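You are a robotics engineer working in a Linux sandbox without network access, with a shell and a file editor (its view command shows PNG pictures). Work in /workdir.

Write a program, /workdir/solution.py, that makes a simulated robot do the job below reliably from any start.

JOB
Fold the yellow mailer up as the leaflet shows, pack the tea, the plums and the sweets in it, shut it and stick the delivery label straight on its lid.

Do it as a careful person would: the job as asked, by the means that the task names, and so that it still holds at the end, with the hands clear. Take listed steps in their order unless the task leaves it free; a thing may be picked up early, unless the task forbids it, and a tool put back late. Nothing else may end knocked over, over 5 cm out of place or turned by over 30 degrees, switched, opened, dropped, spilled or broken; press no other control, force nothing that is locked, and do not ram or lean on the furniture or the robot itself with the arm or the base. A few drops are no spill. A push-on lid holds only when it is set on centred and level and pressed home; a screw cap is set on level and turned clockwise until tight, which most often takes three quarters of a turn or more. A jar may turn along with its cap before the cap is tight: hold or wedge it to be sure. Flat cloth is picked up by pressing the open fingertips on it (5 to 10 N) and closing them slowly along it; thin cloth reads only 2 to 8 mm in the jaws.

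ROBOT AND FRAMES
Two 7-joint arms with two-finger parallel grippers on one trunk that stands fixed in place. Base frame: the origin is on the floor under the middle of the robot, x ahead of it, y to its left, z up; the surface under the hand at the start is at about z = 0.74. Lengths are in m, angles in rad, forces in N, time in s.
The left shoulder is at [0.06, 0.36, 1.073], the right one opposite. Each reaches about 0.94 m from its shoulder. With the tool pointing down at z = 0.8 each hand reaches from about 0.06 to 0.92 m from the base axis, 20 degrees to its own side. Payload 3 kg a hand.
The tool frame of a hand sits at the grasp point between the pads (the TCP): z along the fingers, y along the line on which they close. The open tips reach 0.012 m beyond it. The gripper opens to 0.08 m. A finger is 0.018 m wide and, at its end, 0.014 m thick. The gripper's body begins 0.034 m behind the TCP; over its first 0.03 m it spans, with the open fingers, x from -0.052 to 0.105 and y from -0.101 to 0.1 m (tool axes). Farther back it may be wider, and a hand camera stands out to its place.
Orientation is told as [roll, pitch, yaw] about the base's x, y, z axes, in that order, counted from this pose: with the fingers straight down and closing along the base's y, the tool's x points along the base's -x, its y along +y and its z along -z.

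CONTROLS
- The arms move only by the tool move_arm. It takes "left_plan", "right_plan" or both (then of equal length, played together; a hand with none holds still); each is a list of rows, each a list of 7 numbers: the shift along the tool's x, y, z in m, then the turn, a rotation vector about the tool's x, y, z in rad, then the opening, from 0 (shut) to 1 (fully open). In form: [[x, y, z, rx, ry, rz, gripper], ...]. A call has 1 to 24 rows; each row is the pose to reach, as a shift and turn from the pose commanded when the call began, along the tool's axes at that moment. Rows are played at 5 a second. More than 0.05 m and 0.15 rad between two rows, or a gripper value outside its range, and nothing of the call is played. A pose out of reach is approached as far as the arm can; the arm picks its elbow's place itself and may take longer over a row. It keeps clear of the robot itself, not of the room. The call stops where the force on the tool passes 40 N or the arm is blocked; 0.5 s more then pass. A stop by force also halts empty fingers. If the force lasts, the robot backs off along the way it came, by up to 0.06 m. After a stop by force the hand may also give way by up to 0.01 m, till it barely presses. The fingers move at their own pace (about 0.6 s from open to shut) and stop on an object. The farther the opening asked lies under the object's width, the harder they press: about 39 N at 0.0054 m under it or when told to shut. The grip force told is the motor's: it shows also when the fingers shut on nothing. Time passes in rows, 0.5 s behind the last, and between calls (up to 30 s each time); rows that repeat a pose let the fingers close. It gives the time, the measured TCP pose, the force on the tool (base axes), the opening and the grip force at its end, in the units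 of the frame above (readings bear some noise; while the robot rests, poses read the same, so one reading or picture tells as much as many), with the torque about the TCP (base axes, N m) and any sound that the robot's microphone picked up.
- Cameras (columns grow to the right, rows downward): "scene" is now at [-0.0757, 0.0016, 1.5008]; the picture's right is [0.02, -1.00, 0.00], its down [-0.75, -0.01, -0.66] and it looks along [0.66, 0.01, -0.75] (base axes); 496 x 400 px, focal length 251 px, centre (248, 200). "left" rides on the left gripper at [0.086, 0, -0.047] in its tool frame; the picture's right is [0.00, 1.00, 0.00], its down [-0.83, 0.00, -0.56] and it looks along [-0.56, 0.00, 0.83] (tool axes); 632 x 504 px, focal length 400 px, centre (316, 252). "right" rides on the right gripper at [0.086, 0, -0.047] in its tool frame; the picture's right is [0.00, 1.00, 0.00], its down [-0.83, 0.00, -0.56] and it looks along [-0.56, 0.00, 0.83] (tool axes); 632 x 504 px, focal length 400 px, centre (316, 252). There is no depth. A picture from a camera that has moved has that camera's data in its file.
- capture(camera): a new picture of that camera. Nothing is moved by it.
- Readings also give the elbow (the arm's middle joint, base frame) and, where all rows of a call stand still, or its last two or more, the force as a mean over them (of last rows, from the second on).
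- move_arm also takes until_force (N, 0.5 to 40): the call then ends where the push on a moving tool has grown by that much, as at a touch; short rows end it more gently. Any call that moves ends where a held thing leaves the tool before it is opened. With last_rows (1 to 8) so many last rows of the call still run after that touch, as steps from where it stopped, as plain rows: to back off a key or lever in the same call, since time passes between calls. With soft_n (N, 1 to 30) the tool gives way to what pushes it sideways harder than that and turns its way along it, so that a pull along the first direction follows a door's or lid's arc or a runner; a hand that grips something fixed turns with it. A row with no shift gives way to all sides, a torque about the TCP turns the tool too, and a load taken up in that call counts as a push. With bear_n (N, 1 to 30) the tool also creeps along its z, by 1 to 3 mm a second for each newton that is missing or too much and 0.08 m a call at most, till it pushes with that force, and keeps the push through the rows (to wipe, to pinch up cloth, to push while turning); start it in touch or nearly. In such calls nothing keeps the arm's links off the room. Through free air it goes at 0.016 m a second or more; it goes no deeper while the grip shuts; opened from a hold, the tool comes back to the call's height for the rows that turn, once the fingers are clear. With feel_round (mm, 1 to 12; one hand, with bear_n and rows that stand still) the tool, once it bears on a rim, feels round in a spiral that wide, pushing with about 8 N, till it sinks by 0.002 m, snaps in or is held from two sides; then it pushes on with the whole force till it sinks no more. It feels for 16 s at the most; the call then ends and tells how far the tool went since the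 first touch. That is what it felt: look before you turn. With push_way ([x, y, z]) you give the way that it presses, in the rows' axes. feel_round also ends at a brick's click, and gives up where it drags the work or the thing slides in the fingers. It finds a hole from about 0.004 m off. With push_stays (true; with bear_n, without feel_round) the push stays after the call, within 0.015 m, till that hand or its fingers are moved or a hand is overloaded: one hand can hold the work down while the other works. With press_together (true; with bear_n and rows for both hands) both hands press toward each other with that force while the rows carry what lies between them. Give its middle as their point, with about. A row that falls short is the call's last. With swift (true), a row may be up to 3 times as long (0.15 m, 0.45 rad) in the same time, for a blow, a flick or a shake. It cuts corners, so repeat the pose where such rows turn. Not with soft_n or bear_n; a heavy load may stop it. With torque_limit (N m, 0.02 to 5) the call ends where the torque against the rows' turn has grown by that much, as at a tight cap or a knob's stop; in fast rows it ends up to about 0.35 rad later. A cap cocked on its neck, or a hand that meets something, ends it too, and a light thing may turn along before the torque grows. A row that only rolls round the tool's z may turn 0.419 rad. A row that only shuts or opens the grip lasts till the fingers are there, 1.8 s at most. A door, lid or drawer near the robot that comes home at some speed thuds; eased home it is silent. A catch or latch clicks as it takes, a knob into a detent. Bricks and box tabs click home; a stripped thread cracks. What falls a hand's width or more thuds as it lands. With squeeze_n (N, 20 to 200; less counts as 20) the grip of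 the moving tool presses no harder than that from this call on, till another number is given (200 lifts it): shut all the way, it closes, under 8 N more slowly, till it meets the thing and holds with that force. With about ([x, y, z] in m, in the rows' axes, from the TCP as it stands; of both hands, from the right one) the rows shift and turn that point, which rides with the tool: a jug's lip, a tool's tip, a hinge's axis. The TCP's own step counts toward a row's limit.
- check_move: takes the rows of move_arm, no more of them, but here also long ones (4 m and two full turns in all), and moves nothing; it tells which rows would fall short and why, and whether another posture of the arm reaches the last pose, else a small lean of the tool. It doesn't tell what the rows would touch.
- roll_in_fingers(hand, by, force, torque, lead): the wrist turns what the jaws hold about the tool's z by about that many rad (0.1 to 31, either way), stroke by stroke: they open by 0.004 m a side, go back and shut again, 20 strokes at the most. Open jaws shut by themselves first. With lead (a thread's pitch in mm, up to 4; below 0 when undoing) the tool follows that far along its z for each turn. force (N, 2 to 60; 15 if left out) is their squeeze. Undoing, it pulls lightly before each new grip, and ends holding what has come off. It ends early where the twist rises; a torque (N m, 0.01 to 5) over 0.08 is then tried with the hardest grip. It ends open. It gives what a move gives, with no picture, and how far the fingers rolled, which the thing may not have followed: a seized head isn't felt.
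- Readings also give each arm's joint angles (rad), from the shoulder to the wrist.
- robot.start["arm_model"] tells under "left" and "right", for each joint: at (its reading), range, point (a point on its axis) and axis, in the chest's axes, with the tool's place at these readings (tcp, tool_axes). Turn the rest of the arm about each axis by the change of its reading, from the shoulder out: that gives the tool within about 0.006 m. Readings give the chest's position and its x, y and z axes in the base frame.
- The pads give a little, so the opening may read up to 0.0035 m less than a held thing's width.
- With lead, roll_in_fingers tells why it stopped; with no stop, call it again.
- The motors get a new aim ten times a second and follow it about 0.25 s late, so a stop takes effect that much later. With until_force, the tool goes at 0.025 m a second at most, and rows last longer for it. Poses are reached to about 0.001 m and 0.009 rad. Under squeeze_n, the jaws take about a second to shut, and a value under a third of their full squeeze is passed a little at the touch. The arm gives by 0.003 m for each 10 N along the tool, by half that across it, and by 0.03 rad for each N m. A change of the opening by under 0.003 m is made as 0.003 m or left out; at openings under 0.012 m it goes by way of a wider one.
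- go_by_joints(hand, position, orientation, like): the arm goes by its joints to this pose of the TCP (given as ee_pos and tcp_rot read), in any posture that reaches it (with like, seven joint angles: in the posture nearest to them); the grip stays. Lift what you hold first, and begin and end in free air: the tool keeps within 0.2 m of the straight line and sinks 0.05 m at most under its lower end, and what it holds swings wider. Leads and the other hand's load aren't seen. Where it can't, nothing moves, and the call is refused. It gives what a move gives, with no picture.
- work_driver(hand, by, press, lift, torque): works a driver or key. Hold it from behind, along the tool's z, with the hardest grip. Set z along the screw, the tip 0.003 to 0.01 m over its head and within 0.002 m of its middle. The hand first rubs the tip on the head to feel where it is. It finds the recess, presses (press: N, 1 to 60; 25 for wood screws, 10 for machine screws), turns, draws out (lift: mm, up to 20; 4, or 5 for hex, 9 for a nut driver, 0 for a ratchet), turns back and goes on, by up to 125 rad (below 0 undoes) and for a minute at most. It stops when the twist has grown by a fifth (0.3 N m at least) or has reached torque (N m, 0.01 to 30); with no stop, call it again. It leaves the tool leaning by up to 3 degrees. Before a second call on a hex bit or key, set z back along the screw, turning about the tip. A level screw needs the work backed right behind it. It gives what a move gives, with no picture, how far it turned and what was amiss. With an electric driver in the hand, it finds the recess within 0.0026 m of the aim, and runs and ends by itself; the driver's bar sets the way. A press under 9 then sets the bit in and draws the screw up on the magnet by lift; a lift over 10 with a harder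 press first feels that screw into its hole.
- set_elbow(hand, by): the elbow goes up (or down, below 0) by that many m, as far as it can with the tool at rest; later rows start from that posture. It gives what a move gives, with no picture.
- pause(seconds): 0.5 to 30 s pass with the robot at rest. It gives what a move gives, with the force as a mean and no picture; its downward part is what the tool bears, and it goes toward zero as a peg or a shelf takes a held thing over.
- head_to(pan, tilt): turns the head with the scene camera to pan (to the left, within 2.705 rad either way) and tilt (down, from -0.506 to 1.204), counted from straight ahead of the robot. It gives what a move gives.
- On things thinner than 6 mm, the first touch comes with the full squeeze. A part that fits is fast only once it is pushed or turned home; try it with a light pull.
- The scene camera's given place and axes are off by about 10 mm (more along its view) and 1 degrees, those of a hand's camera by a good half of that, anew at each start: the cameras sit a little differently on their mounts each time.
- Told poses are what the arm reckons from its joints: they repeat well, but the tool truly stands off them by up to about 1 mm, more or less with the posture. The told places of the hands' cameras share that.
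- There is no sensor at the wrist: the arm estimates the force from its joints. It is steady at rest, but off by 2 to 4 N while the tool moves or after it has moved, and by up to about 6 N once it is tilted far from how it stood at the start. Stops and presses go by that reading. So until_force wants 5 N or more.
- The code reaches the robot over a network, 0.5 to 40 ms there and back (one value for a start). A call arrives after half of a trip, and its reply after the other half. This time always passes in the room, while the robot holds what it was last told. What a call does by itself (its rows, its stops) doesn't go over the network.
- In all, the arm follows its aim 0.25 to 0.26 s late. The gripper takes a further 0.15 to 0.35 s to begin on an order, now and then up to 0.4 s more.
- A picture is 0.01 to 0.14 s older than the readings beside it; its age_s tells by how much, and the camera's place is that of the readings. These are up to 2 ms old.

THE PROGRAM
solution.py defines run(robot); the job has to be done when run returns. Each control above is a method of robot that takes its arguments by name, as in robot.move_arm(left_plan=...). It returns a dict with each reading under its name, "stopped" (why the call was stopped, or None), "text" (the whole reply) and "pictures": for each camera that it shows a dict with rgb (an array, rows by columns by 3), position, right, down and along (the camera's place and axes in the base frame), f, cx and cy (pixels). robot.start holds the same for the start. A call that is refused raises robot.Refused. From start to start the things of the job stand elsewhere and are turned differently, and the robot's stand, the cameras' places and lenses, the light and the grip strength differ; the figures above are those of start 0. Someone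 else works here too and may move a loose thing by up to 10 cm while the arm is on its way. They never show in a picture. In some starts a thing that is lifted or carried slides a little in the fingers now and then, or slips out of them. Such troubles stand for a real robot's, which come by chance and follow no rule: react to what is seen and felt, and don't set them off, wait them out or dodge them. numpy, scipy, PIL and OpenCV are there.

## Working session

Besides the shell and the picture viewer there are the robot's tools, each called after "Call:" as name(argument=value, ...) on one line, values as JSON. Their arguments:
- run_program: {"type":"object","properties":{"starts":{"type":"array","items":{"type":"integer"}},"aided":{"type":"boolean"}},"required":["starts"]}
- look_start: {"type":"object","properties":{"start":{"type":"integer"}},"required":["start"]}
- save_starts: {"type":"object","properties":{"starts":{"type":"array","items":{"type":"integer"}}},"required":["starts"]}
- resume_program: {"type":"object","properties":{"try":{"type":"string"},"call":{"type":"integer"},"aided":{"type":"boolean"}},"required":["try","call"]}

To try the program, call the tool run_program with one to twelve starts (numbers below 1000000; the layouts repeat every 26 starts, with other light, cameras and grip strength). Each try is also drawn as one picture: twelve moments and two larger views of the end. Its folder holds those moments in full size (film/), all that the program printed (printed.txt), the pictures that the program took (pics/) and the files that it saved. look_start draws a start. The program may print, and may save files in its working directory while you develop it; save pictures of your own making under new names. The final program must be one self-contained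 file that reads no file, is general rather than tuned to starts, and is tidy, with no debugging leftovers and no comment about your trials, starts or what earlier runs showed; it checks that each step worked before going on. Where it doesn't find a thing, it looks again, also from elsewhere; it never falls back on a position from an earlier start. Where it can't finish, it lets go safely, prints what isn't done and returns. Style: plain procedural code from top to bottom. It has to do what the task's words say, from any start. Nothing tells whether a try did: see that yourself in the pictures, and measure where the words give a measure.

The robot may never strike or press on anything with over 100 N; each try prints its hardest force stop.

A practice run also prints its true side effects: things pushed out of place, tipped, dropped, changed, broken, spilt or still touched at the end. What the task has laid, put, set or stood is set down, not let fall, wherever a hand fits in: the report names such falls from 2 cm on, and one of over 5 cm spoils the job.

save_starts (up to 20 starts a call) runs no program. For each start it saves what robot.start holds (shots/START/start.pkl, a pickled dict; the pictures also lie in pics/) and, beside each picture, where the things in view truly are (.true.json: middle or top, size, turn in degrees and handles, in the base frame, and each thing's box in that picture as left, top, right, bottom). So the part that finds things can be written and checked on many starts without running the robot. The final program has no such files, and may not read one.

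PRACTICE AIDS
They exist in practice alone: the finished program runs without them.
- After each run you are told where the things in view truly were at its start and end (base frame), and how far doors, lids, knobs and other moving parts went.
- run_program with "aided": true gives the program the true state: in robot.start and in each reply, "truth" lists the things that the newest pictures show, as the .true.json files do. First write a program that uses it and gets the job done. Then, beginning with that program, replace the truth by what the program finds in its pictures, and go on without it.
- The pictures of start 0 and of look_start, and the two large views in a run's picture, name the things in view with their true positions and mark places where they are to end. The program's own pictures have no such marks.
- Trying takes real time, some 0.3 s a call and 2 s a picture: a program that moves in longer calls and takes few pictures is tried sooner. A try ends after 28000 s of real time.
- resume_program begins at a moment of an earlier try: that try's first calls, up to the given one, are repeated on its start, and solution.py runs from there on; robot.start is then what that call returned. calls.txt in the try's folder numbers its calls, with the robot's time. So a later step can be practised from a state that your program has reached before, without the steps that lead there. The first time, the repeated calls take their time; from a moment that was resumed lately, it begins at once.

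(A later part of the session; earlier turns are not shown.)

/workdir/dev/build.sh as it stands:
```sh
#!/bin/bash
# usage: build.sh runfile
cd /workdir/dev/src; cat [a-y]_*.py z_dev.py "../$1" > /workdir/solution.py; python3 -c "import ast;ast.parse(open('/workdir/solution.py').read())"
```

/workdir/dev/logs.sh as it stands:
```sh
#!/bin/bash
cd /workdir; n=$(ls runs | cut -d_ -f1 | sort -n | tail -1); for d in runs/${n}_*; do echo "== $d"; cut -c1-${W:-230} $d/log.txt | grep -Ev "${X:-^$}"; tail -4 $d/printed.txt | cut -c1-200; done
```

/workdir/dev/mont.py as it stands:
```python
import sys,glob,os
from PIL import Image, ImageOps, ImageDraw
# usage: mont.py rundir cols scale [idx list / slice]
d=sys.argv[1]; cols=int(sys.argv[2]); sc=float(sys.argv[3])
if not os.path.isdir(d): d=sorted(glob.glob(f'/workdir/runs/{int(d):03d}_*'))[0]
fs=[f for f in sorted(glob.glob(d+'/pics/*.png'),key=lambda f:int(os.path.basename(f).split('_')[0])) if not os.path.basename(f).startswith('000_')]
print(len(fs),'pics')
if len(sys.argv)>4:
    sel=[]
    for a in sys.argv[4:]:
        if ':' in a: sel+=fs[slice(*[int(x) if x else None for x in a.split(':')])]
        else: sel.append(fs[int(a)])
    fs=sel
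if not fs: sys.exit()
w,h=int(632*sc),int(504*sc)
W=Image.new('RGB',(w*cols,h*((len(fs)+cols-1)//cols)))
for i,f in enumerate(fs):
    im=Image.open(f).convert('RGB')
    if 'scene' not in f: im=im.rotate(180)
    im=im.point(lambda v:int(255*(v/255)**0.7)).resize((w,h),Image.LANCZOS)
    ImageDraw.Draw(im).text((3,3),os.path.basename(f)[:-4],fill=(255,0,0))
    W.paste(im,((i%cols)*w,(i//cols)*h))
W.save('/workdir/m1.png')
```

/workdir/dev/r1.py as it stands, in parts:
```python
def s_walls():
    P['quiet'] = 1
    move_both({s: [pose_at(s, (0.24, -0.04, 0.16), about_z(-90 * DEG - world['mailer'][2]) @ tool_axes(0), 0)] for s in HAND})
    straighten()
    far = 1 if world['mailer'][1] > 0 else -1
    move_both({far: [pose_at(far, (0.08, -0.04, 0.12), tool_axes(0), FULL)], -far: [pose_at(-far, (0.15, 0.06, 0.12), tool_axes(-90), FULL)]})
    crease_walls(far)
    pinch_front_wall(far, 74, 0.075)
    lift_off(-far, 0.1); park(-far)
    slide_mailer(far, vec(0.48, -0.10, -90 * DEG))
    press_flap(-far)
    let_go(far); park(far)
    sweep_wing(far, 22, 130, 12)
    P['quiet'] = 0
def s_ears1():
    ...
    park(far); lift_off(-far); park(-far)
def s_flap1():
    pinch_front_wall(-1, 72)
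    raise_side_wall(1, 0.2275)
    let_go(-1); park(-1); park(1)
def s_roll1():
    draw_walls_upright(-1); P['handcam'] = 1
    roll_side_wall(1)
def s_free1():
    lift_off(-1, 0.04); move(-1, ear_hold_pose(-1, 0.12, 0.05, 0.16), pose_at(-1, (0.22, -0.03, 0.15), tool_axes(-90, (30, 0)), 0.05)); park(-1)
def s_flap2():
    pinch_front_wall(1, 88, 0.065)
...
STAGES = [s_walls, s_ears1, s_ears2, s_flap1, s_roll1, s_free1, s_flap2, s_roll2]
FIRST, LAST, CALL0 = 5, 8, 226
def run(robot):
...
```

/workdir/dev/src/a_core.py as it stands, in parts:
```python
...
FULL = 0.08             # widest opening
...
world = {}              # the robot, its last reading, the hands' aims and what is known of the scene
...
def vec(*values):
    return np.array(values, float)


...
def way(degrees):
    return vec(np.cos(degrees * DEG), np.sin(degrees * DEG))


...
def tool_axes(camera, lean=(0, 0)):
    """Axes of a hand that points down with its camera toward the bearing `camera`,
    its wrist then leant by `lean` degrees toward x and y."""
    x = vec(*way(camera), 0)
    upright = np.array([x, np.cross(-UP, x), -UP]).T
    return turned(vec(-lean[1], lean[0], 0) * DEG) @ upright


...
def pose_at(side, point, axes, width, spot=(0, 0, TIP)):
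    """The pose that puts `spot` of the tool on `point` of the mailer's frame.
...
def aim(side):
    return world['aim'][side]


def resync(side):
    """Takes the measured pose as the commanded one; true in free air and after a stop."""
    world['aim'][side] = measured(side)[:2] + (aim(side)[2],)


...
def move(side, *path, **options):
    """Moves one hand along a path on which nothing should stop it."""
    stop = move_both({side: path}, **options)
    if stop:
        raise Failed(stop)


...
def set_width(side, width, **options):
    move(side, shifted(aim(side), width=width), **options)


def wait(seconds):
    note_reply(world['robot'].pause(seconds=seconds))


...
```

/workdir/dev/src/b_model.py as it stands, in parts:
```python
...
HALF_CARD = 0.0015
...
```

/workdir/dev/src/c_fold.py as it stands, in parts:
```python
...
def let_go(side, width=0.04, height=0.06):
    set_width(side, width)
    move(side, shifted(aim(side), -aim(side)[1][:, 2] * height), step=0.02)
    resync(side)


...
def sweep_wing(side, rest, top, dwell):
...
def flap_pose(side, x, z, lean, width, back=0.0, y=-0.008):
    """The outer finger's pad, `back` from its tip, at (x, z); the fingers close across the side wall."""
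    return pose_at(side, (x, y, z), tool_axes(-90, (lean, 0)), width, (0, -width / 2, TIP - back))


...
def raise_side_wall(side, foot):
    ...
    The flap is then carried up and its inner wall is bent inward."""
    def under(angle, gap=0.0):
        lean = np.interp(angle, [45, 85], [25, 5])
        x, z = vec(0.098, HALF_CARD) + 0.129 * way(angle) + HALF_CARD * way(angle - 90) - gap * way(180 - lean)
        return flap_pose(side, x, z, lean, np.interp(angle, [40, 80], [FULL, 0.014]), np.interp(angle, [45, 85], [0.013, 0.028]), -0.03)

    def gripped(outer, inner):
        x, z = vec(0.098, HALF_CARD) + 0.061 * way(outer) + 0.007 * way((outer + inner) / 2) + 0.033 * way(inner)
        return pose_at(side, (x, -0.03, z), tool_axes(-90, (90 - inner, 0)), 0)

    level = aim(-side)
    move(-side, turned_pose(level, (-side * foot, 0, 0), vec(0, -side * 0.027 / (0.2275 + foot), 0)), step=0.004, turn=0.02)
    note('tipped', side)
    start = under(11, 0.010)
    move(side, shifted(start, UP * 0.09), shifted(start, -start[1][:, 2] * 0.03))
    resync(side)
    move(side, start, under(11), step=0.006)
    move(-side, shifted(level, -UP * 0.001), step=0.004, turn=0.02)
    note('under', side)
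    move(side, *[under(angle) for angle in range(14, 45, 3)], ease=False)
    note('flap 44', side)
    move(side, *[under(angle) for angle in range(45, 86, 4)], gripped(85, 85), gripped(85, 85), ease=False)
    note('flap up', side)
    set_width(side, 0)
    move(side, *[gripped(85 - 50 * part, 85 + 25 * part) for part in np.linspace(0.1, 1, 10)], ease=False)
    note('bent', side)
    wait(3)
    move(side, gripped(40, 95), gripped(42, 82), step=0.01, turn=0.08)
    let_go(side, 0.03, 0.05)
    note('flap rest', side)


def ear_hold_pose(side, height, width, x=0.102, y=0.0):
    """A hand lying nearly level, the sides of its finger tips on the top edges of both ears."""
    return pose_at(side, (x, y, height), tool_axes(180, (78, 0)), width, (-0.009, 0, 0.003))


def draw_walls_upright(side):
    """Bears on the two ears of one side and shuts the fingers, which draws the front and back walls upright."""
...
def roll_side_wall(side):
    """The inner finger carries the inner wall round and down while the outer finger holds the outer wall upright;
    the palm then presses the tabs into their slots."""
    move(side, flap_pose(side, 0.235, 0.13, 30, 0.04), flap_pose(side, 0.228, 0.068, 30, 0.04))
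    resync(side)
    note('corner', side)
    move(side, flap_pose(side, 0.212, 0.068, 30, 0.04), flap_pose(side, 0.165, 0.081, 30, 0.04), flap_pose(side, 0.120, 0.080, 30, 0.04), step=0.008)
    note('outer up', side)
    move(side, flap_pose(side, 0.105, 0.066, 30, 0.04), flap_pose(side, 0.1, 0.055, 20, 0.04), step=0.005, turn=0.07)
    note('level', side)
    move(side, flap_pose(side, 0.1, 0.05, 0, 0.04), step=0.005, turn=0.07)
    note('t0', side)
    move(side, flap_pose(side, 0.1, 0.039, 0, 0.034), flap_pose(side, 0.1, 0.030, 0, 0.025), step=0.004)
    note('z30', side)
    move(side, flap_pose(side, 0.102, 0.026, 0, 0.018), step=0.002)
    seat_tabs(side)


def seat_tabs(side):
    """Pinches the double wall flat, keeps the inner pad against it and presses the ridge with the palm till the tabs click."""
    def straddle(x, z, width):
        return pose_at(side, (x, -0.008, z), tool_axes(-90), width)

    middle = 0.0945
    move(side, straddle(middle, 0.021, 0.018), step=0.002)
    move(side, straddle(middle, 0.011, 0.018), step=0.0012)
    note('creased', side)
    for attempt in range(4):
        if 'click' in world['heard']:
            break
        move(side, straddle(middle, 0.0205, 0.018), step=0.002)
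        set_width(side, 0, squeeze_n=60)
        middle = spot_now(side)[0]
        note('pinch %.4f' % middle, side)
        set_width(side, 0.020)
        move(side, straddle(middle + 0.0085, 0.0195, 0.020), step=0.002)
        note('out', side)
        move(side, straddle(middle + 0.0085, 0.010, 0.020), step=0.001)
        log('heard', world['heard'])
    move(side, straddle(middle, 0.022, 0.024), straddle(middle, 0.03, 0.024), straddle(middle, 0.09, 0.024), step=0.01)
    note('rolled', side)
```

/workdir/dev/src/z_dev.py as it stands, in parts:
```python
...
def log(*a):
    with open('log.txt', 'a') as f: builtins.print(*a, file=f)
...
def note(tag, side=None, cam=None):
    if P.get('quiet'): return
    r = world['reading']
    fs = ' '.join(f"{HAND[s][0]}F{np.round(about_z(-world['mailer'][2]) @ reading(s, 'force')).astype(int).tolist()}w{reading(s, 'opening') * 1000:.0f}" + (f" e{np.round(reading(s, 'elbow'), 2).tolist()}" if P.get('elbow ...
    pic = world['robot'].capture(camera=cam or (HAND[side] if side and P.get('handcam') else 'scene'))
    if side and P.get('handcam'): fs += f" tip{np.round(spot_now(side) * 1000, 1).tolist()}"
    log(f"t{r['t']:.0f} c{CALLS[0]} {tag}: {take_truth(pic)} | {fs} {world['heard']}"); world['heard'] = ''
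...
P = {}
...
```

Call:
resume_program(try="056_start7", call=226, aided=true)

```text
start 7: the program ran to its end; ended at 412 s after 45 calls; force stops 1, the hardest at 50 N; side effects: order box front is still touched; order box left inner is still touched; picture: runs/057_start7/film.png
truly, at the start (base frame, m): yellow mailer middle [0.483, -0.07, 0.741], turned -92.0 degrees; tea middle [0.6, 0.191, 0.752], turned 150.0 degrees; yellow mailer inside top [0.487, -0.07, 0.743], turned -92.0 degrees; plums middle [0.604, 0.305, 0.751], turned 93.0 degrees; sweets middle [0.434, 0.243, 0.749], turned 127.0 degrees; delivery label middle [0.54, -0.504, 0.815], turned -68.0 degrees; yellow mailer right lid wing middle [0.654, -0.186, 0.741], turned to 0.0 degrees (shut 90.0, open 0.0); yellow mailer right back ear middle [0.565, -0.193, 0.741], turned to 0.0 degrees (shut 90.0, open 0.0); yellow mailer lid middle [0.657, -0.076, 0.741], turned to -0.0 degrees (shut 90.0, open 0.0); yellow mailer back wall middle [0.571, -0.073, 0.741], turned to -0.0 degrees (shut 90.0, open 0.0); yellow mailer right outer wall middle [0.478, -0.199, 0.741], turned to -0.0 degrees (shut 90.0, open 0.0); yellow mailer tuck flap middle [0.74, -0.08, 0.741], turned to -0.0 degrees (shut 90.0, open 0.0); yellow mailer right inner wall middle [0.475, -0.266, 0.741], turned to 0.0 degrees (shut 90.0, open 0.0); yellow mailer left inner wall middle [0.491, 0.126, 0.741], turned to 0.0 degrees (shut 90.0, open 0.0); yellow mailer left lid wing middle [0.662, 0.033, 0.741], turned to 0.0 degrees (shut 90.0, open 0.0); yellow mailer left wall top middle [0.489, 0.093, 0.741], turned to 0.0 degrees (shut 90.0, open 0.0)
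truly, at the end (base frame, m): yellow mailer middle [0.483, -0.104, 0.742], turned -91.0 degrees; tea middle [0.6, 0.191, 0.752], turned 150.0 degrees; yellow mailer inside top [0.487, -0.104, 0.743], turned -91.0 degrees; plums middle [0.604, 0.305, 0.751], turned 93.0 degrees; sweets middle [0.434, 0.243, 0.749], turned 127.0 degrees; delivery label middle [0.54, -0.504, 0.815], turned -68.0 degrees; yellow mailer left wall top middle [0.485, -0.01, 0.803], turned to 76.8 degrees (shut 90.0, open 0.0); yellow mailer left inner wall middle [0.484, -0.043, 0.801], turned to 19.0 degrees (shut 90.0, open 0.0); yellow mailer left outer wall middle [0.485, -0.006, 0.772], turned to 90.4 degrees (shut 90.0, open 0.0); yellow mailer left front ear middle [0.452, -0.009, 0.772], turned to 90.0 degrees (shut 90.0, open 0.0); yellow mailer left back ear middle [0.518, -0.01, 0.772], turned to 90.0 degrees (shut 90.0, open 0.0); yellow mailer right inner wall middle [0.481, -0.196, 0.773], turned to 97.2 degrees (shut 90.0, open 0.0); yellow mailer right wall top middle [0.48, -0.2, 0.803], turned to 82.0 degrees (shut 90.0, open 0.0); yellow mailer right outer wall middle [0.48, -0.203, 0.772], turned to 89.6 degrees (shut 90.0, open 0.0); yellow mailer front wall middle [0.424, -0.103, 0.772], turned to 88.1 degrees (shut 90.0, open 0.0); yellow mailer back wall middle [0.541, -0.106, 0.772], turned to 87.5 degrees (shut 90.0, open 0.0)
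truly, parts that move: yellow mailer right lid wing turns from 90 (shut) to 0 (open) degrees: 0 at the start, 0 to 0.1 on the way, 0.1 at the end; yellow mailer right back ear turns from 90 (shut) to 0 (open) degrees: 0 at the start, 0 to 90 on the way, 89.5 at the end; yellow mailer lid turns from 90 (shut) to 0 (open) degrees: -0 at the start, -0 to -0 on the way, 0 at the end; yellow mailer back wall turns from 90 (shut) to 0 (open) degrees: -0 at the start, -0 to 87.7 on the way, 87.5 at the end; yellow mailer right outer wall turns from 90 (shut) to 0 (open) degrees: -0 at the start, -0 to 90.5 on the way, 89.6 at the end; yellow mailer tuck flap turns from 90 (shut) to 0 (open) degrees: -0 at the start, -0 to -0 on the way, -0 at the end; yellow mailer right inner wall turns from 90 (shut) to 0 (open) degrees: 0 at the start, 0 to 137.5 on the way, 97.2 at the end; yellow mailer left inner wall turns from 90 (shut) to 0 (open) degrees: 0 at the start, -1.1 to 24 on the way, 19 at the end
```

```bash
cd /workdir && W=230 dev/logs.sh
```

```text
== runs/057_start7
t370 c234 END s_free1: M[0.482, -0.105, 0.741]y-91t0 Rtop=82 Lfe=80 Lbe=83 Rinn=97 Rout=90 Rfe=90 Rbe=90 front=90 back=88 
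t377 c238 pinched: M[0.481, -0.104, 0.743]y-91t2 Rfe=90 Rinn=97 Rtop=82 Rout=90 front=90 Rbe=90 back=88 Lfe=80 | lF[0, -1, -2]w50 rF[-1, 1, 1]w3 
t378 c240 tipped: M[0.482, -0.104, 0.751]y-91t5 Rfe=90 Rinn=97 Rtop=82 Rout=90 front=90 Rbe=90 back=88 Lfe=80 | lF[0, -1, -2]w50 rF[0, 1, -1]w3 
t384 c244 under: M[0.482, -0.104, 0.743]y-91t2 Linn=4 Rfe=90 Ltop=5 Rinn=97 Rtop=82 Rout=90 front=90 Lout=8 Lfe=80 Rbe=90 | lF[-5, 0, -1]w80 rF[3, 1, 2]w3 
t388 c246 flap 44: M[0.482, -0.104, 0.742]y-91t0 Rfe=90 Linn=10 Rinn=97 Rtop=82 Rout=90 front=88 Ltop=11 Lfe=82 Lout=34 Rbe=90 | lF[-2, 1, -3]w73 rF[1, 1, 4]w3 
t391 c248 flap up: M[0.482, -0.104, 0.741]y-91t0 Rfe=90 Rinn=97 Rtop=82 Rout=90 front=88 Lfe=89 Lout=86 Rbe=90 | lF[1, -3, 2]w3 rF[1, 1, 4]w3 
t394 c251 bent: M[0.482, -0.104, 0.742]y-91t0 Linn=24 Rfe=90 Ltop=51 Rinn=97 Lfe=82 Rtop=82 Rout=90 front=88 Lout=34 Lbe=81 | lF[-1, -1, 1]w3 rF[0, 1, 3]w3 
t402 c256 flap rest: M[0.482, -0.104, 0.742]y-91t0 Rfe=90 Rinn=97 Rtop=82 Rout=90 front=88 Linn=10 Rbe=90 Ltop=27 Lfe=84 Lout=40 | lF[0, -1, -3]w30 rF[1, 1, 3]w3 
t402 c259 END s_flap2: M[0.482, -0.104, 0.742]y-91t0 Rtop=82 Lfe=84 Lbe=81 Rinn=97 Rout=90 Lout=40 Rfe=90 Rbe=90 front=88 back=88 Linn=10 Ltop=27 
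t404 c261 corner: M[0.482, -0.104, 0.742]y-91t0 Linn=10 Rinn=97 Rtop=82 Rout=90 front=88 Ltop=27 Rbe=90 Lout=40 Lfe=84 | lF[-1, 0, 2]w40 rF[2, 0, 4]w3 tip[210.7, -8.6, 77.1] 
t408 c263 outer up: M[0.482, -0.104, 0.742]y-91t0 Linn=13 Ltop=35 Rinn=97 Rtop=82 Rout=90 Lout=82 front=88 Lfe=89 Lbe=89 | lF[-2, 1, -2]w40 rF[1, 1, 4]w3 tip[102.8, -7.4, 89.8] 
t410 c265 level: M[0.482, -0.104, 0.741]y-91t0 Ltop=56 Linn=20 Lout=90 Lfe=90 Lbe=90 Rinn=97 Rtop=82 Rout=90 front=88 Rbe=90 | lF[-2, -5, 14]w39 rF[1, 2, 3]w3 tip[81.2, -7.6, 68.9] 
t411 c267 t0: M[0.482, -0.104, 0.741]y-91t0 Ltop=76 Linn=21 Lout=90 Lfe=90 Lbe=90 Rinn=97 Rtop=82 Rout=90 front=88 back=88 | lF[-4, -8, 28]w41 rF[0, 2, 3]w3 tip[78.4, -7.3, 62.1] 
   STOP 268 stopped in row 3 (left hand): the force on the tool passed its limit at 50 N (the readings are from after the stop); the commanded pose is now the mea
FAILED stopped in row 3 (left hand): the force on the tool passed its limit at 50 N (the readings are from after the stop); the commanded pose is now the measured one
t412 c271 fail: M[0.483, -0.104, 0.742]y-91t0 Rtop=82 Lfe=90 Lbe=90 Rinn=97 Rout=90 Lout=90 Rfe=90 Rbe=90 front=88 back=88 Linn=19 Ltop=77 
```

```bash
cd /workdir && python3 dev/mont.py runs/057_start7 3 0.8 -7:
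```

```text
22 pics
```

View /workdir/m1.png

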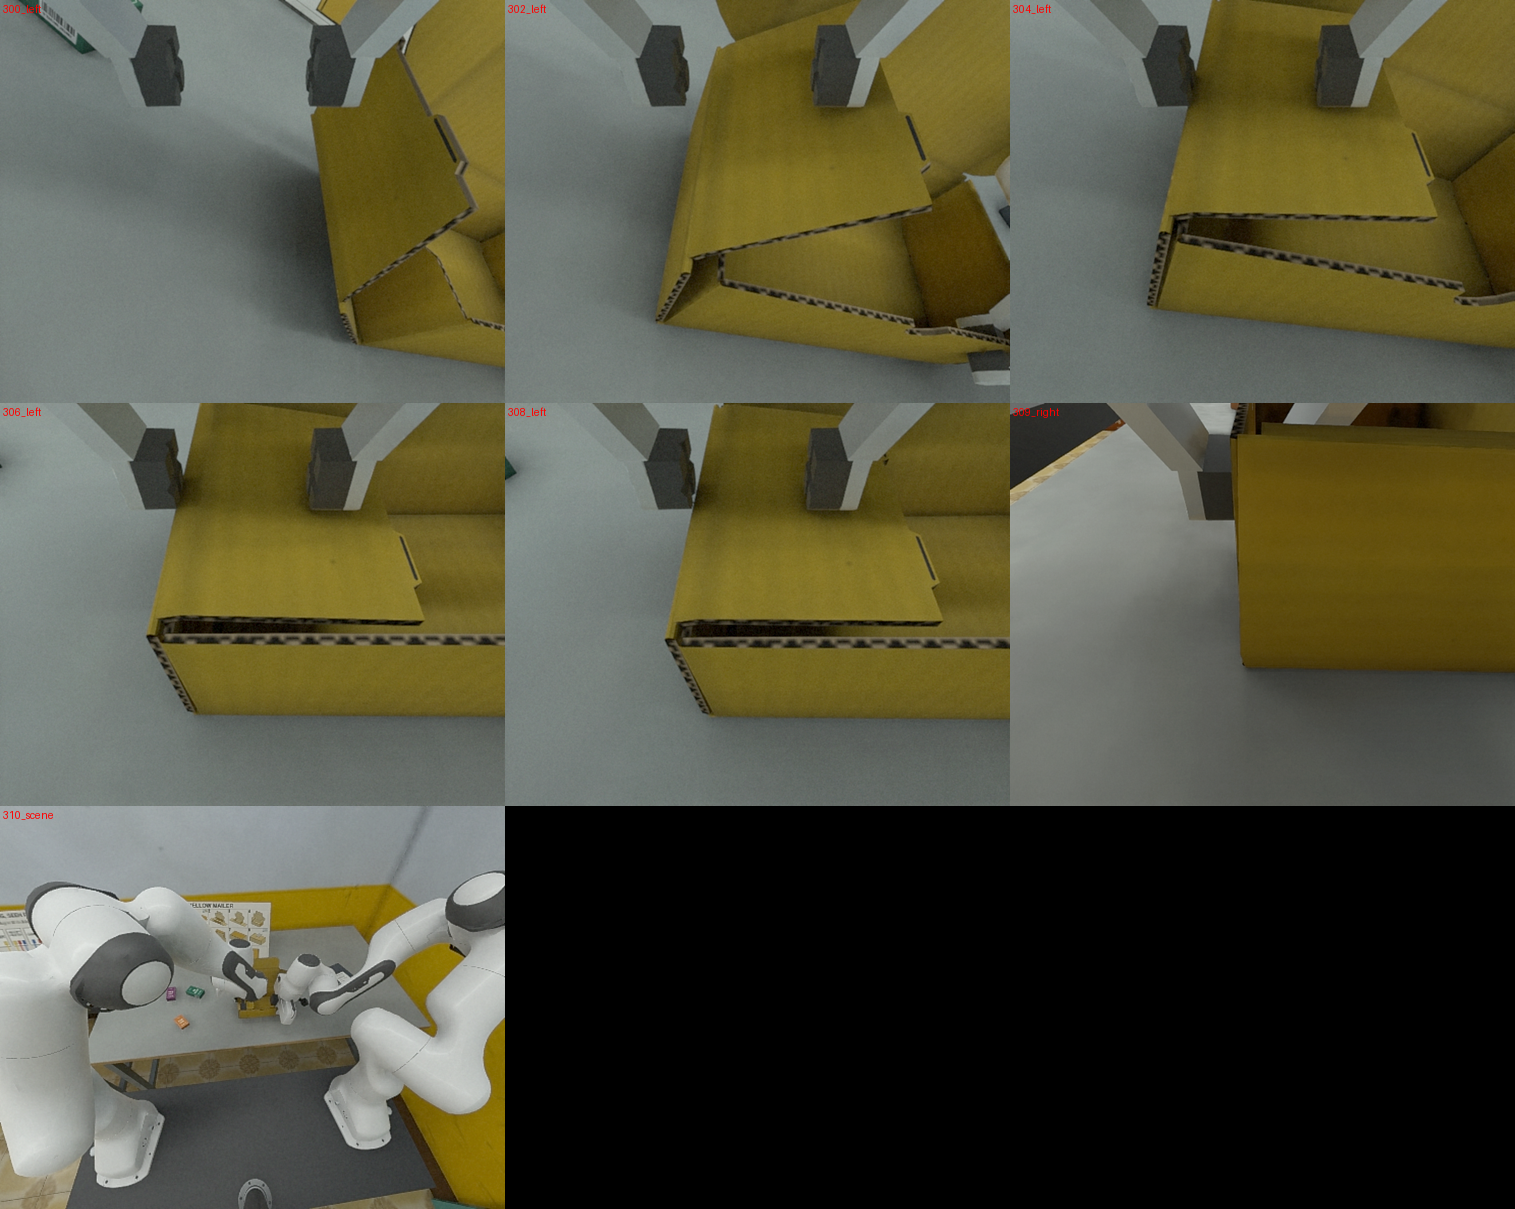

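```bash
cd /workdir && python3 - <<'E'
s=open('dev/src/c_fold.py').read()
s=s.replace("move(side, flap_pose(side, 0.105, 0.066, 30, 0.04), flap_pose(side, 0.1, 0.055, 20, 0.04), step=0.005, turn=0.07)",
"move(side, flap_pose(side, 0.114, 0.068, 32, 0.04), flap_pose(side, 0.112, 0.052, 34, 0.04), flap_pose(side, 0.1, 0.051, 30, 0.04),\n         step=0.005, turn=0.07)")
s=s.replace("move(side, flap_pose(side, 0.1, 0.05, 0, 0.04), step=0.005, turn=0.07)","move(side, flap_pose(side, 0.1, 0.049, 0, 0.04), step=0.005, turn=0.07)")
open('dev/src/c_fold.py','w').write(s)
s=open('dev/r1.py').read()
s=s.replace("FIRST, LAST, CALL0 = 5, 8, 226","FIRST, LAST, CALL0 = 7, 8, 259")
open('dev/r1.py','w').write(s)
E
dev/build.sh r1.py
```

```text
(no output)
```

Call:
resume_program(try="057_start7", call=259, aided=true)

```text
start 7: the program ran to its end; ended at 413 s after 13 calls; force stops 1, the hardest at 49 N; side effects: order box front is still touched; order box left side is still touched; order box left inner is still touched; picture: runs/058_start7/film.png
truly, at the start (base frame, m): yellow mailer middle [0.483, -0.07, 0.741], turned -92.0 degrees; tea middle [0.6, 0.191, 0.752], turned 150.0 degrees; yellow mailer inside top [0.487, -0.07, 0.743], turned -92.0 degrees; plums middle [0.604, 0.305, 0.751], turned 93.0 degrees; sweets middle [0.434, 0.243, 0.749], turned 127.0 degrees; delivery label middle [0.54, -0.504, 0.815], turned -68.0 degrees; yellow mailer right lid wing middle [0.654, -0.186, 0.741], turned to 0.0 degrees (shut 90.0, open 0.0); yellow mailer right back ear middle [0.565, -0.193, 0.741], turned to 0.0 degrees (shut 90.0, open 0.0); yellow mailer lid middle [0.657, -0.076, 0.741], turned to -0.0 degrees (shut 90.0, open 0.0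); yellow mailer back wall middle [0.571, -0.073, 0.741], turned to -0.0 degrees (shut 90.0, open 0.0); yellow mailer right outer wall middle [0.478, -0.199, 0.741], turned to -0.0 degrees (shut 90.0, open 0.0); yellow mailer tuck flap middle [0.74, -0.08, 0.741], turned to -0.0 degrees (shut 90.0, open 0.0); yellow mailer right inner wall middle [0.475, -0.266, 0.741], turned to 0.0 degrees (shut 90.0, open 0.0); yellow mailer left inner wall middle [0.491, 0.126, 0.741], turned to 0.0 degrees (shut 90.0, open 0.0); yellow mailer left lid wing middle [0.662, 0.033, 0.741], turned to 0.0 degrees (shut 90.0, open 0.0); yellow mailer left wall top middle [0.489, 0.093, 0.741], turned to 0.0 degrees (shut 90.0, open 0.0)
truly, at the end (base frame, m): yellow mailer middle [0.482, -0.105, 0.741], turned -92.0 degrees; tea middle [0.6, 0.191, 0.752], turned 150.0 degrees; yellow mailer inside top [0.486, -0.105, 0.743], turned -92.0 degrees; plums middle [0.604, 0.305, 0.751], turned 93.0 degrees; sweets middle [0.434, 0.243, 0.749], turned 127.0 degrees; delivery label middle [0.54, -0.504, 0.815], turned -68.0 degrees; yellow mailer left wall top middle [0.485, -0.01, 0.803], turned to 76.5 degrees (shut 90.0, open 0.0); yellow mailer left inner wall middle [0.484, -0.043, 0.801], turned to 18.6 degrees (shut 90.0, open 0.0); yellow mailer left outer wall middle [0.485, -0.007, 0.772], turned to 90.4 degrees (shut 90.0, open 0.0); yellow mailer left front ear middle [0.452, -0.009, 0.772], turned to 90.0 degrees (shut 90.0, open 0.0); yellow mailer left back ear middle [0.518, -0.011, 0.772], turned to 90.0 degrees (shut 90.0, open 0.0); yellow mailer right inner wall middle [0.48, -0.196, 0.773], turned to 97.2 degrees (shut 90.0, open 0.0); yellow mailer right wall top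 middle [0.48, -0.2, 0.803], turned to 82.0 degrees (shut 90.0, open 0.0); yellow mailer right outer wall middle [0.48, -0.203, 0.772], turned to 89.6 degrees (shut 90.0, open 0.0); yellow mailer front wall middle [0.424, -0.103, 0.772], turned to 88.0 degrees (shut 90.0, open 0.0); yellow mailer back wall middle [0.541, -0.106, 0.772], turned to 87.5 degrees (shut 90.0, open 0.0)
truly, parts that move: yellow mailer right lid wing turns from 90 (shut) to 0 (open) degrees: 0 at the start, 0 to 0.1 on the way, 0.1 at the end; yellow mailer right back ear turns from 90 (shut) to 0 (open) degrees: 0 at the start, 0 to 89.5 on the way, 89.5 at the end; yellow mailer lid turns from 90 (shut) to 0 (open) degrees: -0 at the start, -0 to -0 on the way, 0 at the end; yellow mailer back wall turns from 90 (shut) to 0 (open) degrees: -0 at the start, -0 to 87.7 on the way, 87.5 at the end; yellow mailer right outer wall turns from 90 (shut) to 0 (open) degrees: -0 at the start, -0 to 89.6 on the way, 89.6 at the end; yellow mailer tuck flap turns from 90 (shut) to 0 (open) degrees: -0 at the start, -0 to -0 on the way, -0 at the end; yellow mailer right inner wall turns from 90 (shut) to 0 (open) degrees: 0 at the start, 0 to 97.2 on the way, 97.2 at the end; yellow mailer left inner wall turns from 90 (shut) to 0 (open) degrees: 0 at the start, 0 to 20.5 on the way, 18.6 at the end
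```

```bash
cd /workdir && W=230 dev/logs.sh
```

```text
== runs/058_start7
t404 c262 corner: M[0.482, -0.104, 0.742]y-91t0 Rfe=90 Linn=10 Rinn=97 Rtop=82 Rout=90 front=88 Ltop=27 Rbe=90 Lout=40 | lF[-1, 0, 1]w40 rF[1, 0, 4]w3 tip[210.1, -8.3, 77.3] 
t407 c264 outer up: M[0.482, -0.104, 0.742]y-91t0 Linn=13 Ltop=35 Rfe=90 Rinn=97 Rtop=82 Rout=90 Lout=82 front=88 Lfe=89 | lF[-1, 2, -2]w40 rF[0, 0, 4]w3 tip[103.2, -7.6, 89.6] 
t410 c266 level: M[0.482, -0.104, 0.741]y-91t0 Ltop=48 Linn=18 Rfe=90 Lout=90 Lfe=90 Rinn=97 Rtop=82 Rout=90 front=88 Rbe=90 | lF[-3, -6, 25]w37 rF[0, 2, 3]w3 tip[82.8, -7.4, 71.5] 
t412 c268 t0: M[0.482, -0.104, 0.741]y-91t0 Ltop=76 Linn=20 Rfe=90 Lout=90 Lfe=90 Rinn=97 Rtop=82 Rout=90 front=88 back=88 | lF[-2, -7, 28]w40 rF[0, 2, 3]w3 tip[78.8, -7.0, 62.0] 
   STOP 269 stopped in row 3 (left hand): the force on the tool passed its limit at 49 N (the readings are from after the stop); the commanded pose is now the mea
FAILED stopped in row 3 (left hand): the force on the tool passed its limit at 49 N (the readings are from after the stop); the commanded pose is now the measured one
t413 c272 fail: M[0.482, -0.105, 0.741]y-92t0 Rfe=90 Rinn=97 Rtop=82 Rout=90 front=88 Linn=19 Rbe=90 Lfe=90 Lout=90 Ltop=76 back=88 Lbe=90 
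```

```bash
cd /workdir && python3 - <<'E'
s=open('dev/src/c_fold.py').read()
a=s.index("    move(side, flap_pose(side, 0.235, 0.13, 30, 0.04)"); b=s.index("    note('level', side)")
s=s[:a]+'''    move(side, flap_pose(side, 0.252, 0.12, 30, 0.06), flap_pose(side, 0.250, 0.058, 30, 0.06))
    resync(side)
    note('corner', side)
    move(side, flap_pose(side, 0.229, 0.058, 30, 0.06), flap_pose(side, 0.182, 0.071, 30, 0.06), flap_pose(side, 0.137, 0.070, 30, 0.06), step=0.008)
    note('outer up', side)
    move(side, flap_pose(side, 0.130, 0.046, 34, 0.06), flap_pose(side, 0.115, 0.044, 34, 0.06), step=0.005, turn=0.07)
    note('beside', side)
    move(side, flap_pose(side, 0.1, 0.047, 30, 0.045), step=0.005, turn=0.07)
'''+s[b:]
s=s.replace("move(side, flap_pose(side, 0.1, 0.049, 0, 0.04), step=0.005, turn=0.07)","move(side, flap_pose(side, 0.1, 0.048, 0, 0.04), step=0.005, turn=0.07)")
open('dev/src/c_fold.py','w').write(s)
E
dev/build.sh r1.py
```

```text
(no output)
```

Call:
resume_program(try="057_start7", call=259, aided=true)

```text
start 7: the program ran to its end; ended at 470 s after 59 calls; force stops 0; side effects: none; picture: runs/059_start7/film.png
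truly, at the start (base frame, m): yellow mailer middle [0.483, -0.07, 0.741], turned -92.0 degrees; tea middle [0.6, 0.191, 0.752], turned 150.0 degrees; yellow mailer inside top [0.487, -0.07, 0.743], turned -92.0 degrees; plums middle [0.604, 0.305, 0.751], turned 93.0 degrees; sweets middle [0.434, 0.243, 0.749], turned 127.0 degrees; delivery label middle [0.54, -0.504, 0.815], turned -68.0 degrees; yellow mailer right lid wing middle [0.654, -0.186, 0.741], turned to 0.0 degrees (shut 90.0, open 0.0); yellow mailer right back ear middle [0.565, -0.193, 0.741], turned to 0.0 degrees (shut 90.0, open 0.0); yellow mailer lid middle [0.657, -0.076, 0.741], turned to -0.0 degrees (shut 90.0, open 0.0); yellow mailer back wall middle [0.571, -0.073, 0.741], turned to -0.0 degrees (shut 90.0, open 0.0); yellow mailer right outer wall middle [0.478, -0.199, 0.741], turned to -0.0 degrees (shut 90.0, open 0.0); yellow mailer tuck flap middle [0.74, -0.08, 0.741], turned to -0.0 degrees (shut 90.0, open 0.0); yellow mailer right inner wall middle [0.475, -0.266, 0.741], turned to 0.0 degrees (shut 90.0, open 0.0); yellow mailer left inner wall middle [0.491, 0.126, 0.741], turned to 0.0 degrees (shut 90.0, open 0.0); yellow mailer left lid wing middle [0.662, 0.033, 0.741], turned to 0.0 degrees (shut 90.0, open 0.0); yellow mailer left wall top middle [0.489, 0.093, 0.741], turned to 0.0 degrees (shut 90.0, open 0.0)
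truly, at the end (base frame, m): yellow mailer middle [0.48, -0.099, 0.741], turned -90.0 degrees; tea middle [0.6, 0.191, 0.752], turned 150.0 degrees; yellow mailer inside top [0.484, -0.099, 0.743], turned -90.0 degrees; plums middle [0.604, 0.305, 0.751], turned 93.0 degrees; sweets middle [0.434, 0.243, 0.749], turned 127.0 degrees; delivery label middle [0.54, -0.504, 0.815], turned -68.0 degrees; label feeder middle [0.58, -0.488, 0.777], turned -68.0 degrees; yellow mailer right lid wing middle [0.541, -0.209, 0.859], turned to 0.1 degrees (shut 90.0, open 0.0); yellow mailer right wall top middle [0.48, -0.194, 0.803], turned to 82.0 degrees (shut 90.0, open 0.0); yellow mailer left wall top middle [0.481, 0.037, 0.792], turned to 57.3 degrees (shut 90.0, open 0.0); yellow mailer left lid wing middle [0.542, 0.01, 0.859], turned to 1.3 degrees (shut 90.0, open 0.0); yellow mailer right outer wall middle [0.479, -0.197, 0.772], turned to 89.6 degrees (shut 90.0, open 0.0); yellow mailer right inner wall middle [0.48, -0.19, 0.773], turned to 97.3 degrees (shut 90.0, open 0.0); yellow mailer right back ear middle [0.513, -0.194, 0.772], turned to 89.5 degrees (shut 90.0, open 0.0); yellow mailer left inner wall middle [0.481, 0.008, 0.805], turned to 53.0 degrees (shut 90.0, open 0.0); yellow mailer left outer wall middle [0.481, 0.019, 0.765], turned to 50.4 degrees (shut 90.0, open 0.0)
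truly, parts that move: yellow mailer right lid wing turns from 90 (shut) to 0 (open) degrees: 0 at the start, 0 to 0.1 on the way, 0.1 at the end; yellow mailer right back ear turns from 90 (shut) to 0 (open) degrees: 0 at the start, 0 to 89.5 on the way, 89.5 at the end; yellow mailer lid turns from 90 (shut) to 0 (open) degrees: -0 at the start, -0.1 to -0 on the way, -0.1 at the end; yellow mailer back wall turns from 90 (shut) to 0 (open) degrees: -0 at the start, -0 to 87.9 on the way, 87.9 at the end; yellow mailer right outer wall turns from 90 (shut) to 0 (open) degrees: -0 at the start, -0 to 89.6 on the way, 89.6 at the end; yellow mailer tuck flap turns from 90 (shut) to 0 (open) degrees: -0 at the start, -0 to -0 on the way, -0 at the end; yellow mailer right inner wall turns from 90 (shut) to 0 (open) degrees: 0 at the start, 0 to 97.3 on the way, 97.3 at the end; yellow mailer left inner wall turns from 90 (shut) to 0 (open) degrees: 0 at the start, 0 to 94.3 on the way, 53 at the end
```

```bash
cd /workdir && W=230 dev/logs.sh
```

```text
== runs/059_start7
t404 c262 corner: M[0.482, -0.104, 0.742]y-91t0 Rinn=97 Rtop=82 Rout=90 front=88 Linn=10 Ltop=27 Rbe=90 Lout=40 back=88 Lfe=84 | lF[-1, 0, 2]w60 rF[0, 1, 2]w3 tip[223.8, -7.8, 72.0] 
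t408 c264 outer up: M[0.482, -0.104, 0.742]y-91t0 Linn=13 Ltop=35 Rinn=97 Rtop=82 Lout=82 Rout=90 front=88 Lfe=89 Lbe=89 | lF[-2, 0, -2]w60 rF[0, 1, 4]w3 tip[111.3, -8.8, 85.7] 
t410 c266 beside: M[0.482, -0.104, 0.742]y-91t0 Ltop=56 Linn=20 Lout=87 Lfe=89 Lbe=89 Rinn=97 Rtop=82 Rout=90 front=88 Rbe=90 | lF[-2, 0, 0]w60 rF[1, 1, 4]w3 tip[89.7, -8.4, 61.5] 
t411 c268 level: M[0.482, -0.104, 0.741]y-91t0 Ltop=63 Linn=21 Lout=90 Lfe=90 Lbe=90 Rinn=97 Rtop=82 Rout=90 front=88 Rbe=90 | lF[-1, 0, 2]w46 rF[0, 1, 4]w3 tip[80.3, -8.4, 58.9] 
t413 c270 t0: M[0.482, -0.104, 0.741]y-91t0 Ltop=95 Linn=21 Lout=90 Lfe=90 Lbe=90 Rinn=97 Rtop=82 Rout=90 front=88 back=88 | lF[-1, 0, 2]w40 rF[0, 1, 4]w3 tip[79.7, -8.6, 48.7] 
   STOP 271 stopped in row 6 (left hand): the held thing left the tool; the commanded pose is now the measured one
t416 c273 z30: M[0.482, -0.104, 0.741]y-91t0 Linn=55 Lout=90 Ltop=99 Lfe=90 Lbe=90 Rinn=97 Rtop=82 Rout=90 front=88 back=88 | lF[1, -1, 3]w24 rF[-1, 1, 0]w3 tip[87.4, -7.6, 31.3] 
t421 c277 creased: M[0.482, -0.104, 0.741]y-91t0 Linn=62 Lout=89 Lfe=90 Ltop=98 Lbe=89 Rinn=97 Rtop=82 Rout=90 front=88 back=88 | lF[6, -3, 23]w23 rF[-4, 2, 0]w3 tip[89.0, -6.5, 23.0] 
t424 c280 pinch 0.0914: M[0.481, -0.102, 0.741]y-91t0 Linn=68 Lout=89 Lfe=89 Ltop=94 Lbe=89 Rinn=97 Rtop=82 Rout=90 front=88 back=88 | lF[7, 0, 4]w22 rF[-7, 1, 0]w3 tip[91.4, -7.6, 23.0] 
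t427 c283 out: M[0.481, -0.101, 0.741]y-91t0 Linn=74 Lout=89 Lfe=89 Ltop=90 Lbe=89 Rinn=97 Rtop=82 Rout=90 front=88 back=88 | lF[12, -3, 5]w22 rF[-8, 4, -2]w3 tip[93.8, -8.2, 23.1] 
heard 
t433 c287 pinch 0.0907: M[0.481, -0.102, 0.743]y-91t1 Linn=77 Lout=89 Lfe=89 Ltop=88 Lbe=89 Rinn=97 Rtop=82 Rout=90 front=88 back=88 | lF[2, 0, -3]w22 rF[-3, 1, 2]w3 tip[90.7, -7.4, 20.4] 
t435 c290 out: M[0.48, -0.099, 0.743]y-90t1 Linn=78 Lout=89 Lfe=89 Ltop=87 Lbe=89 Rinn=97 Rtop=82 Rout=90 front=88 back=88 | lF[13, -1, -2]w22 rF[-11, 1, -1]w3 tip[95.0, -9.2, 20.6] 
heard 
t441 c294 pinch 0.0909: M[0.481, -0.103, 0.742]y-91t0 Linn=82 Lout=89 Lfe=89 Ltop=85 Lbe=89 Rinn=97 Rtop=82 Rout=90 front=88 back=88 | lF[1, -1, -4]w20 rF[-2, 1, 0]w3 tip[90.9, -7.6, 20.2] 
   STOP 296 stopped in row 5 (left hand): the held thing left the tool; the commanded pose is now the measured one
t444 c298 out: M[0.48, -0.098, 0.743]y-90t1 Linn=85 Lout=89 Lfe=89 Ltop=82 Lbe=89 Rinn=97 Rtop=82 Rout=90 front=88 back=88 | lF[8, -3, -1]w19 rF[-5, 2, -1]w3 tip[96.1, -8.3, 20.6] 
heard 
t450 c302 pinch 0.0924: M[0.481, -0.103, 0.742]y-91t0 Linn=91 Lout=90 Lfe=90 Ltop=78 Lbe=90 Rinn=97 Rtop=82 Rout=90 front=88 back=88 | lF[-3, -1, -2]w18 rF[3, -1, -1]w3 tip[92.4, -7.3, 19.6] 
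   STOP 304 stopped in row 6 (left hand): the held thing left the tool; the commanded pose is now the measured one
t454 c306 out: M[0.481, -0.098, 0.742]y-90t0 Lout=89 Linn=91 Lfe=89 Ltop=78 Lbe=89 Rinn=97 Rtop=82 Rout=90 front=88 back=88 | lF[4, -4, 0]w21 rF[-4, 3, -3]w3 tip[99.4, -8.2, 20.5] 
heard 
t459 c309 rolled: M[0.481, -0.097, 0.749]y-90t4 Linn=53 Ltop=58 Rinn=97 Rtop=82 Rout=90 Lfe=87 Lbe=85 Lout=51 front=90 | lF[0, -1, -2]w23 rF[0, 2, 1]w3 tip[91.9, -8.4, 89.7] 
t470 c318 END s_roll2: M[0.48, -0.099, 0.741]y-90t0 Rinn=97 Rtop=82 Rout=90 front=90 Linn=53 Ltop=57 Lfe=87 Lout=50 back=88 Rbe=90 Lbe=85 
```

```bash
cd /workdir
python3 - <<'E'
s=open('dev/src/c_fold.py').read()
a=s.index("    def under(angle, gap=0.0):"); b=s.index("    level = aim(-side)")
s=s[:a]+'''    def under(angle, gap=0.0):
        lean = np.interp(angle, [40, 66], [25, 14])
        x, z = vec(0.098, HALF_CARD) + 0.129 * way(angle) + HALF_CARD * way(angle - 90) - gap * way(180 - lean)
        return flap_pose(side, x, z, lean, np.interp(angle, [38, 62], [FULL, 0.016]), np.interp(angle, [40, 66], [0.013, 0.028]), -0.015)

    def gripped(outer, inner, width=0.0):
        x, z = vec(0.098, HALF_CARD) + 0.061 * way(outer) + 0.007 * way(outer + 10) + 0.033 * way(inner)
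        return pose_at(side, (x, -0.015, z), tool_axes(-90, (90 - inner, 0)), width)

    def bend(*corners):
        steps = [vec(*a) + (vec(*b) - a) * part for a, b in zip(corners, corners[1:]) for part in (0.25, 0.5, 0.75, 1)]
        move(side, *[gripped(*angles) for angles in steps], ease=False)

'''+s[b:]
a=s.index("    move(side, *[under(angle) for angle in range(14, 45, 3)]"); b=s.index("def ear_hold_pose")
s=s[:a]+'''    move(side, *[under(angle) for angle in range(14, 45, 3)], ease=False)
    note('flap 44', side)
    move(side, *[under(angle) for angle in range(45, 67, 3)], gripped(56, 76, 0.016), ease=False)
    note('flap up', side)
    set_width(side, 0)
    bend((56, 76), (76, 82), (50, 56), (28, 50))
    note('down', side)
    bend((28, 50), (16, 58), (12, 82), (12, 108))
    note('bent', side)
    wait(4)
    bend((12, 108), (45, 110), (76, 114))
    note('up', side)
    wait(2)
    bend((76, 114), (44, 92))
    let_go(side, 0.03, 0.05)
    note('flap rest', side)


'''+s[b:]
s=s.replace("for attempt in range(4):\n        if 'click'","for attempt in range(6):\n        if 'click'")
s=s.replace("        log('heard', world['heard'])\n","")
s=s.replace("    note('creased', side)\n","")
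open('dev/src/c_fold.py','w').write(s)
s=open('dev/r1.py').read()
s=s.replace("FIRST, LAST, CALL0 = 7, 8, 259","FIRST, LAST, CALL0 = 0, 8, 0")
s=s.replace("    sweep_wing(far, 22, 130, 12)\n    P['quiet'] = 0","    sweep_wing(far, 22, 130, 12)").replace("def s_flap1():\n","def s_flap1():\n    P['quiet'] = 0\n")
s=s.replace("    draw_walls_upright(-1); P['handcam'] = 1","    P['quiet'] = 1; draw_walls_upright(-1); P['quiet'] = 0; note('B'); P['handcam'] = 1")
s=s.replace("def s_free1():\n","def s_free1():\n    P['handcam'] = 0\n")
open('dev/r1.py','w').write(s)
E
dev/build.sh r1.py; cat dev/r1.py | sed -n 20,60p
```

```text
def s_ears2():
    far = 1
    move(far, pose_at(far, (0.22, 0.06, 0.12), tool_axes(0, (30, 0)), FULL))
    fold_ear(far, 1, 72)
    fold_ear(far, -1, 72)
    park(far); lift_off(-far); park(-far)
def s_flap1():
    P['quiet'] = 0
    pinch_front_wall(-1, 72)
    raise_side_wall(1, 0.2275)
    let_go(-1); park(-1); park(1)
def s_roll1():
    P['quiet'] = 1; draw_walls_upright(-1); P['quiet'] = 0; note('B'); P['handcam'] = 1
    roll_side_wall(1)
def s_free1():
    P['handcam'] = 0
    lift_off(-1, 0.04); move(-1, ear_hold_pose(-1, 0.12, 0.05, 0.16), pose_at(-1, (0.22, -0.03, 0.15), tool_axes(-90, (30, 0)), 0.05)); park(-1)
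def s_flap2():
    pinch_front_wall(1, 88, 0.065)
    note('pinched')
    raise_side_wall(-1, 0.0995)
def s_roll2():
    P['handcam'] = 1
    roll_side_wall(-1)
    P['handcam'] = 0
    let_go(1, 0.03); park(1); park(-1)
STAGES = [s_walls, s_ears1, s_ears2, s_flap1, s_roll1, s_free1, s_flap2, s_roll2]
FIRST, LAST, CALL0 = 0, 8, 0
def run(robot):
    dev_init(robot, CALL0); true_frame()
    try:
        for f in STAGES[FIRST:LAST]:
            f(); full('END ' + f.__name__)
    except Failed as e:
        log('FAILED', e); full('fail')
```

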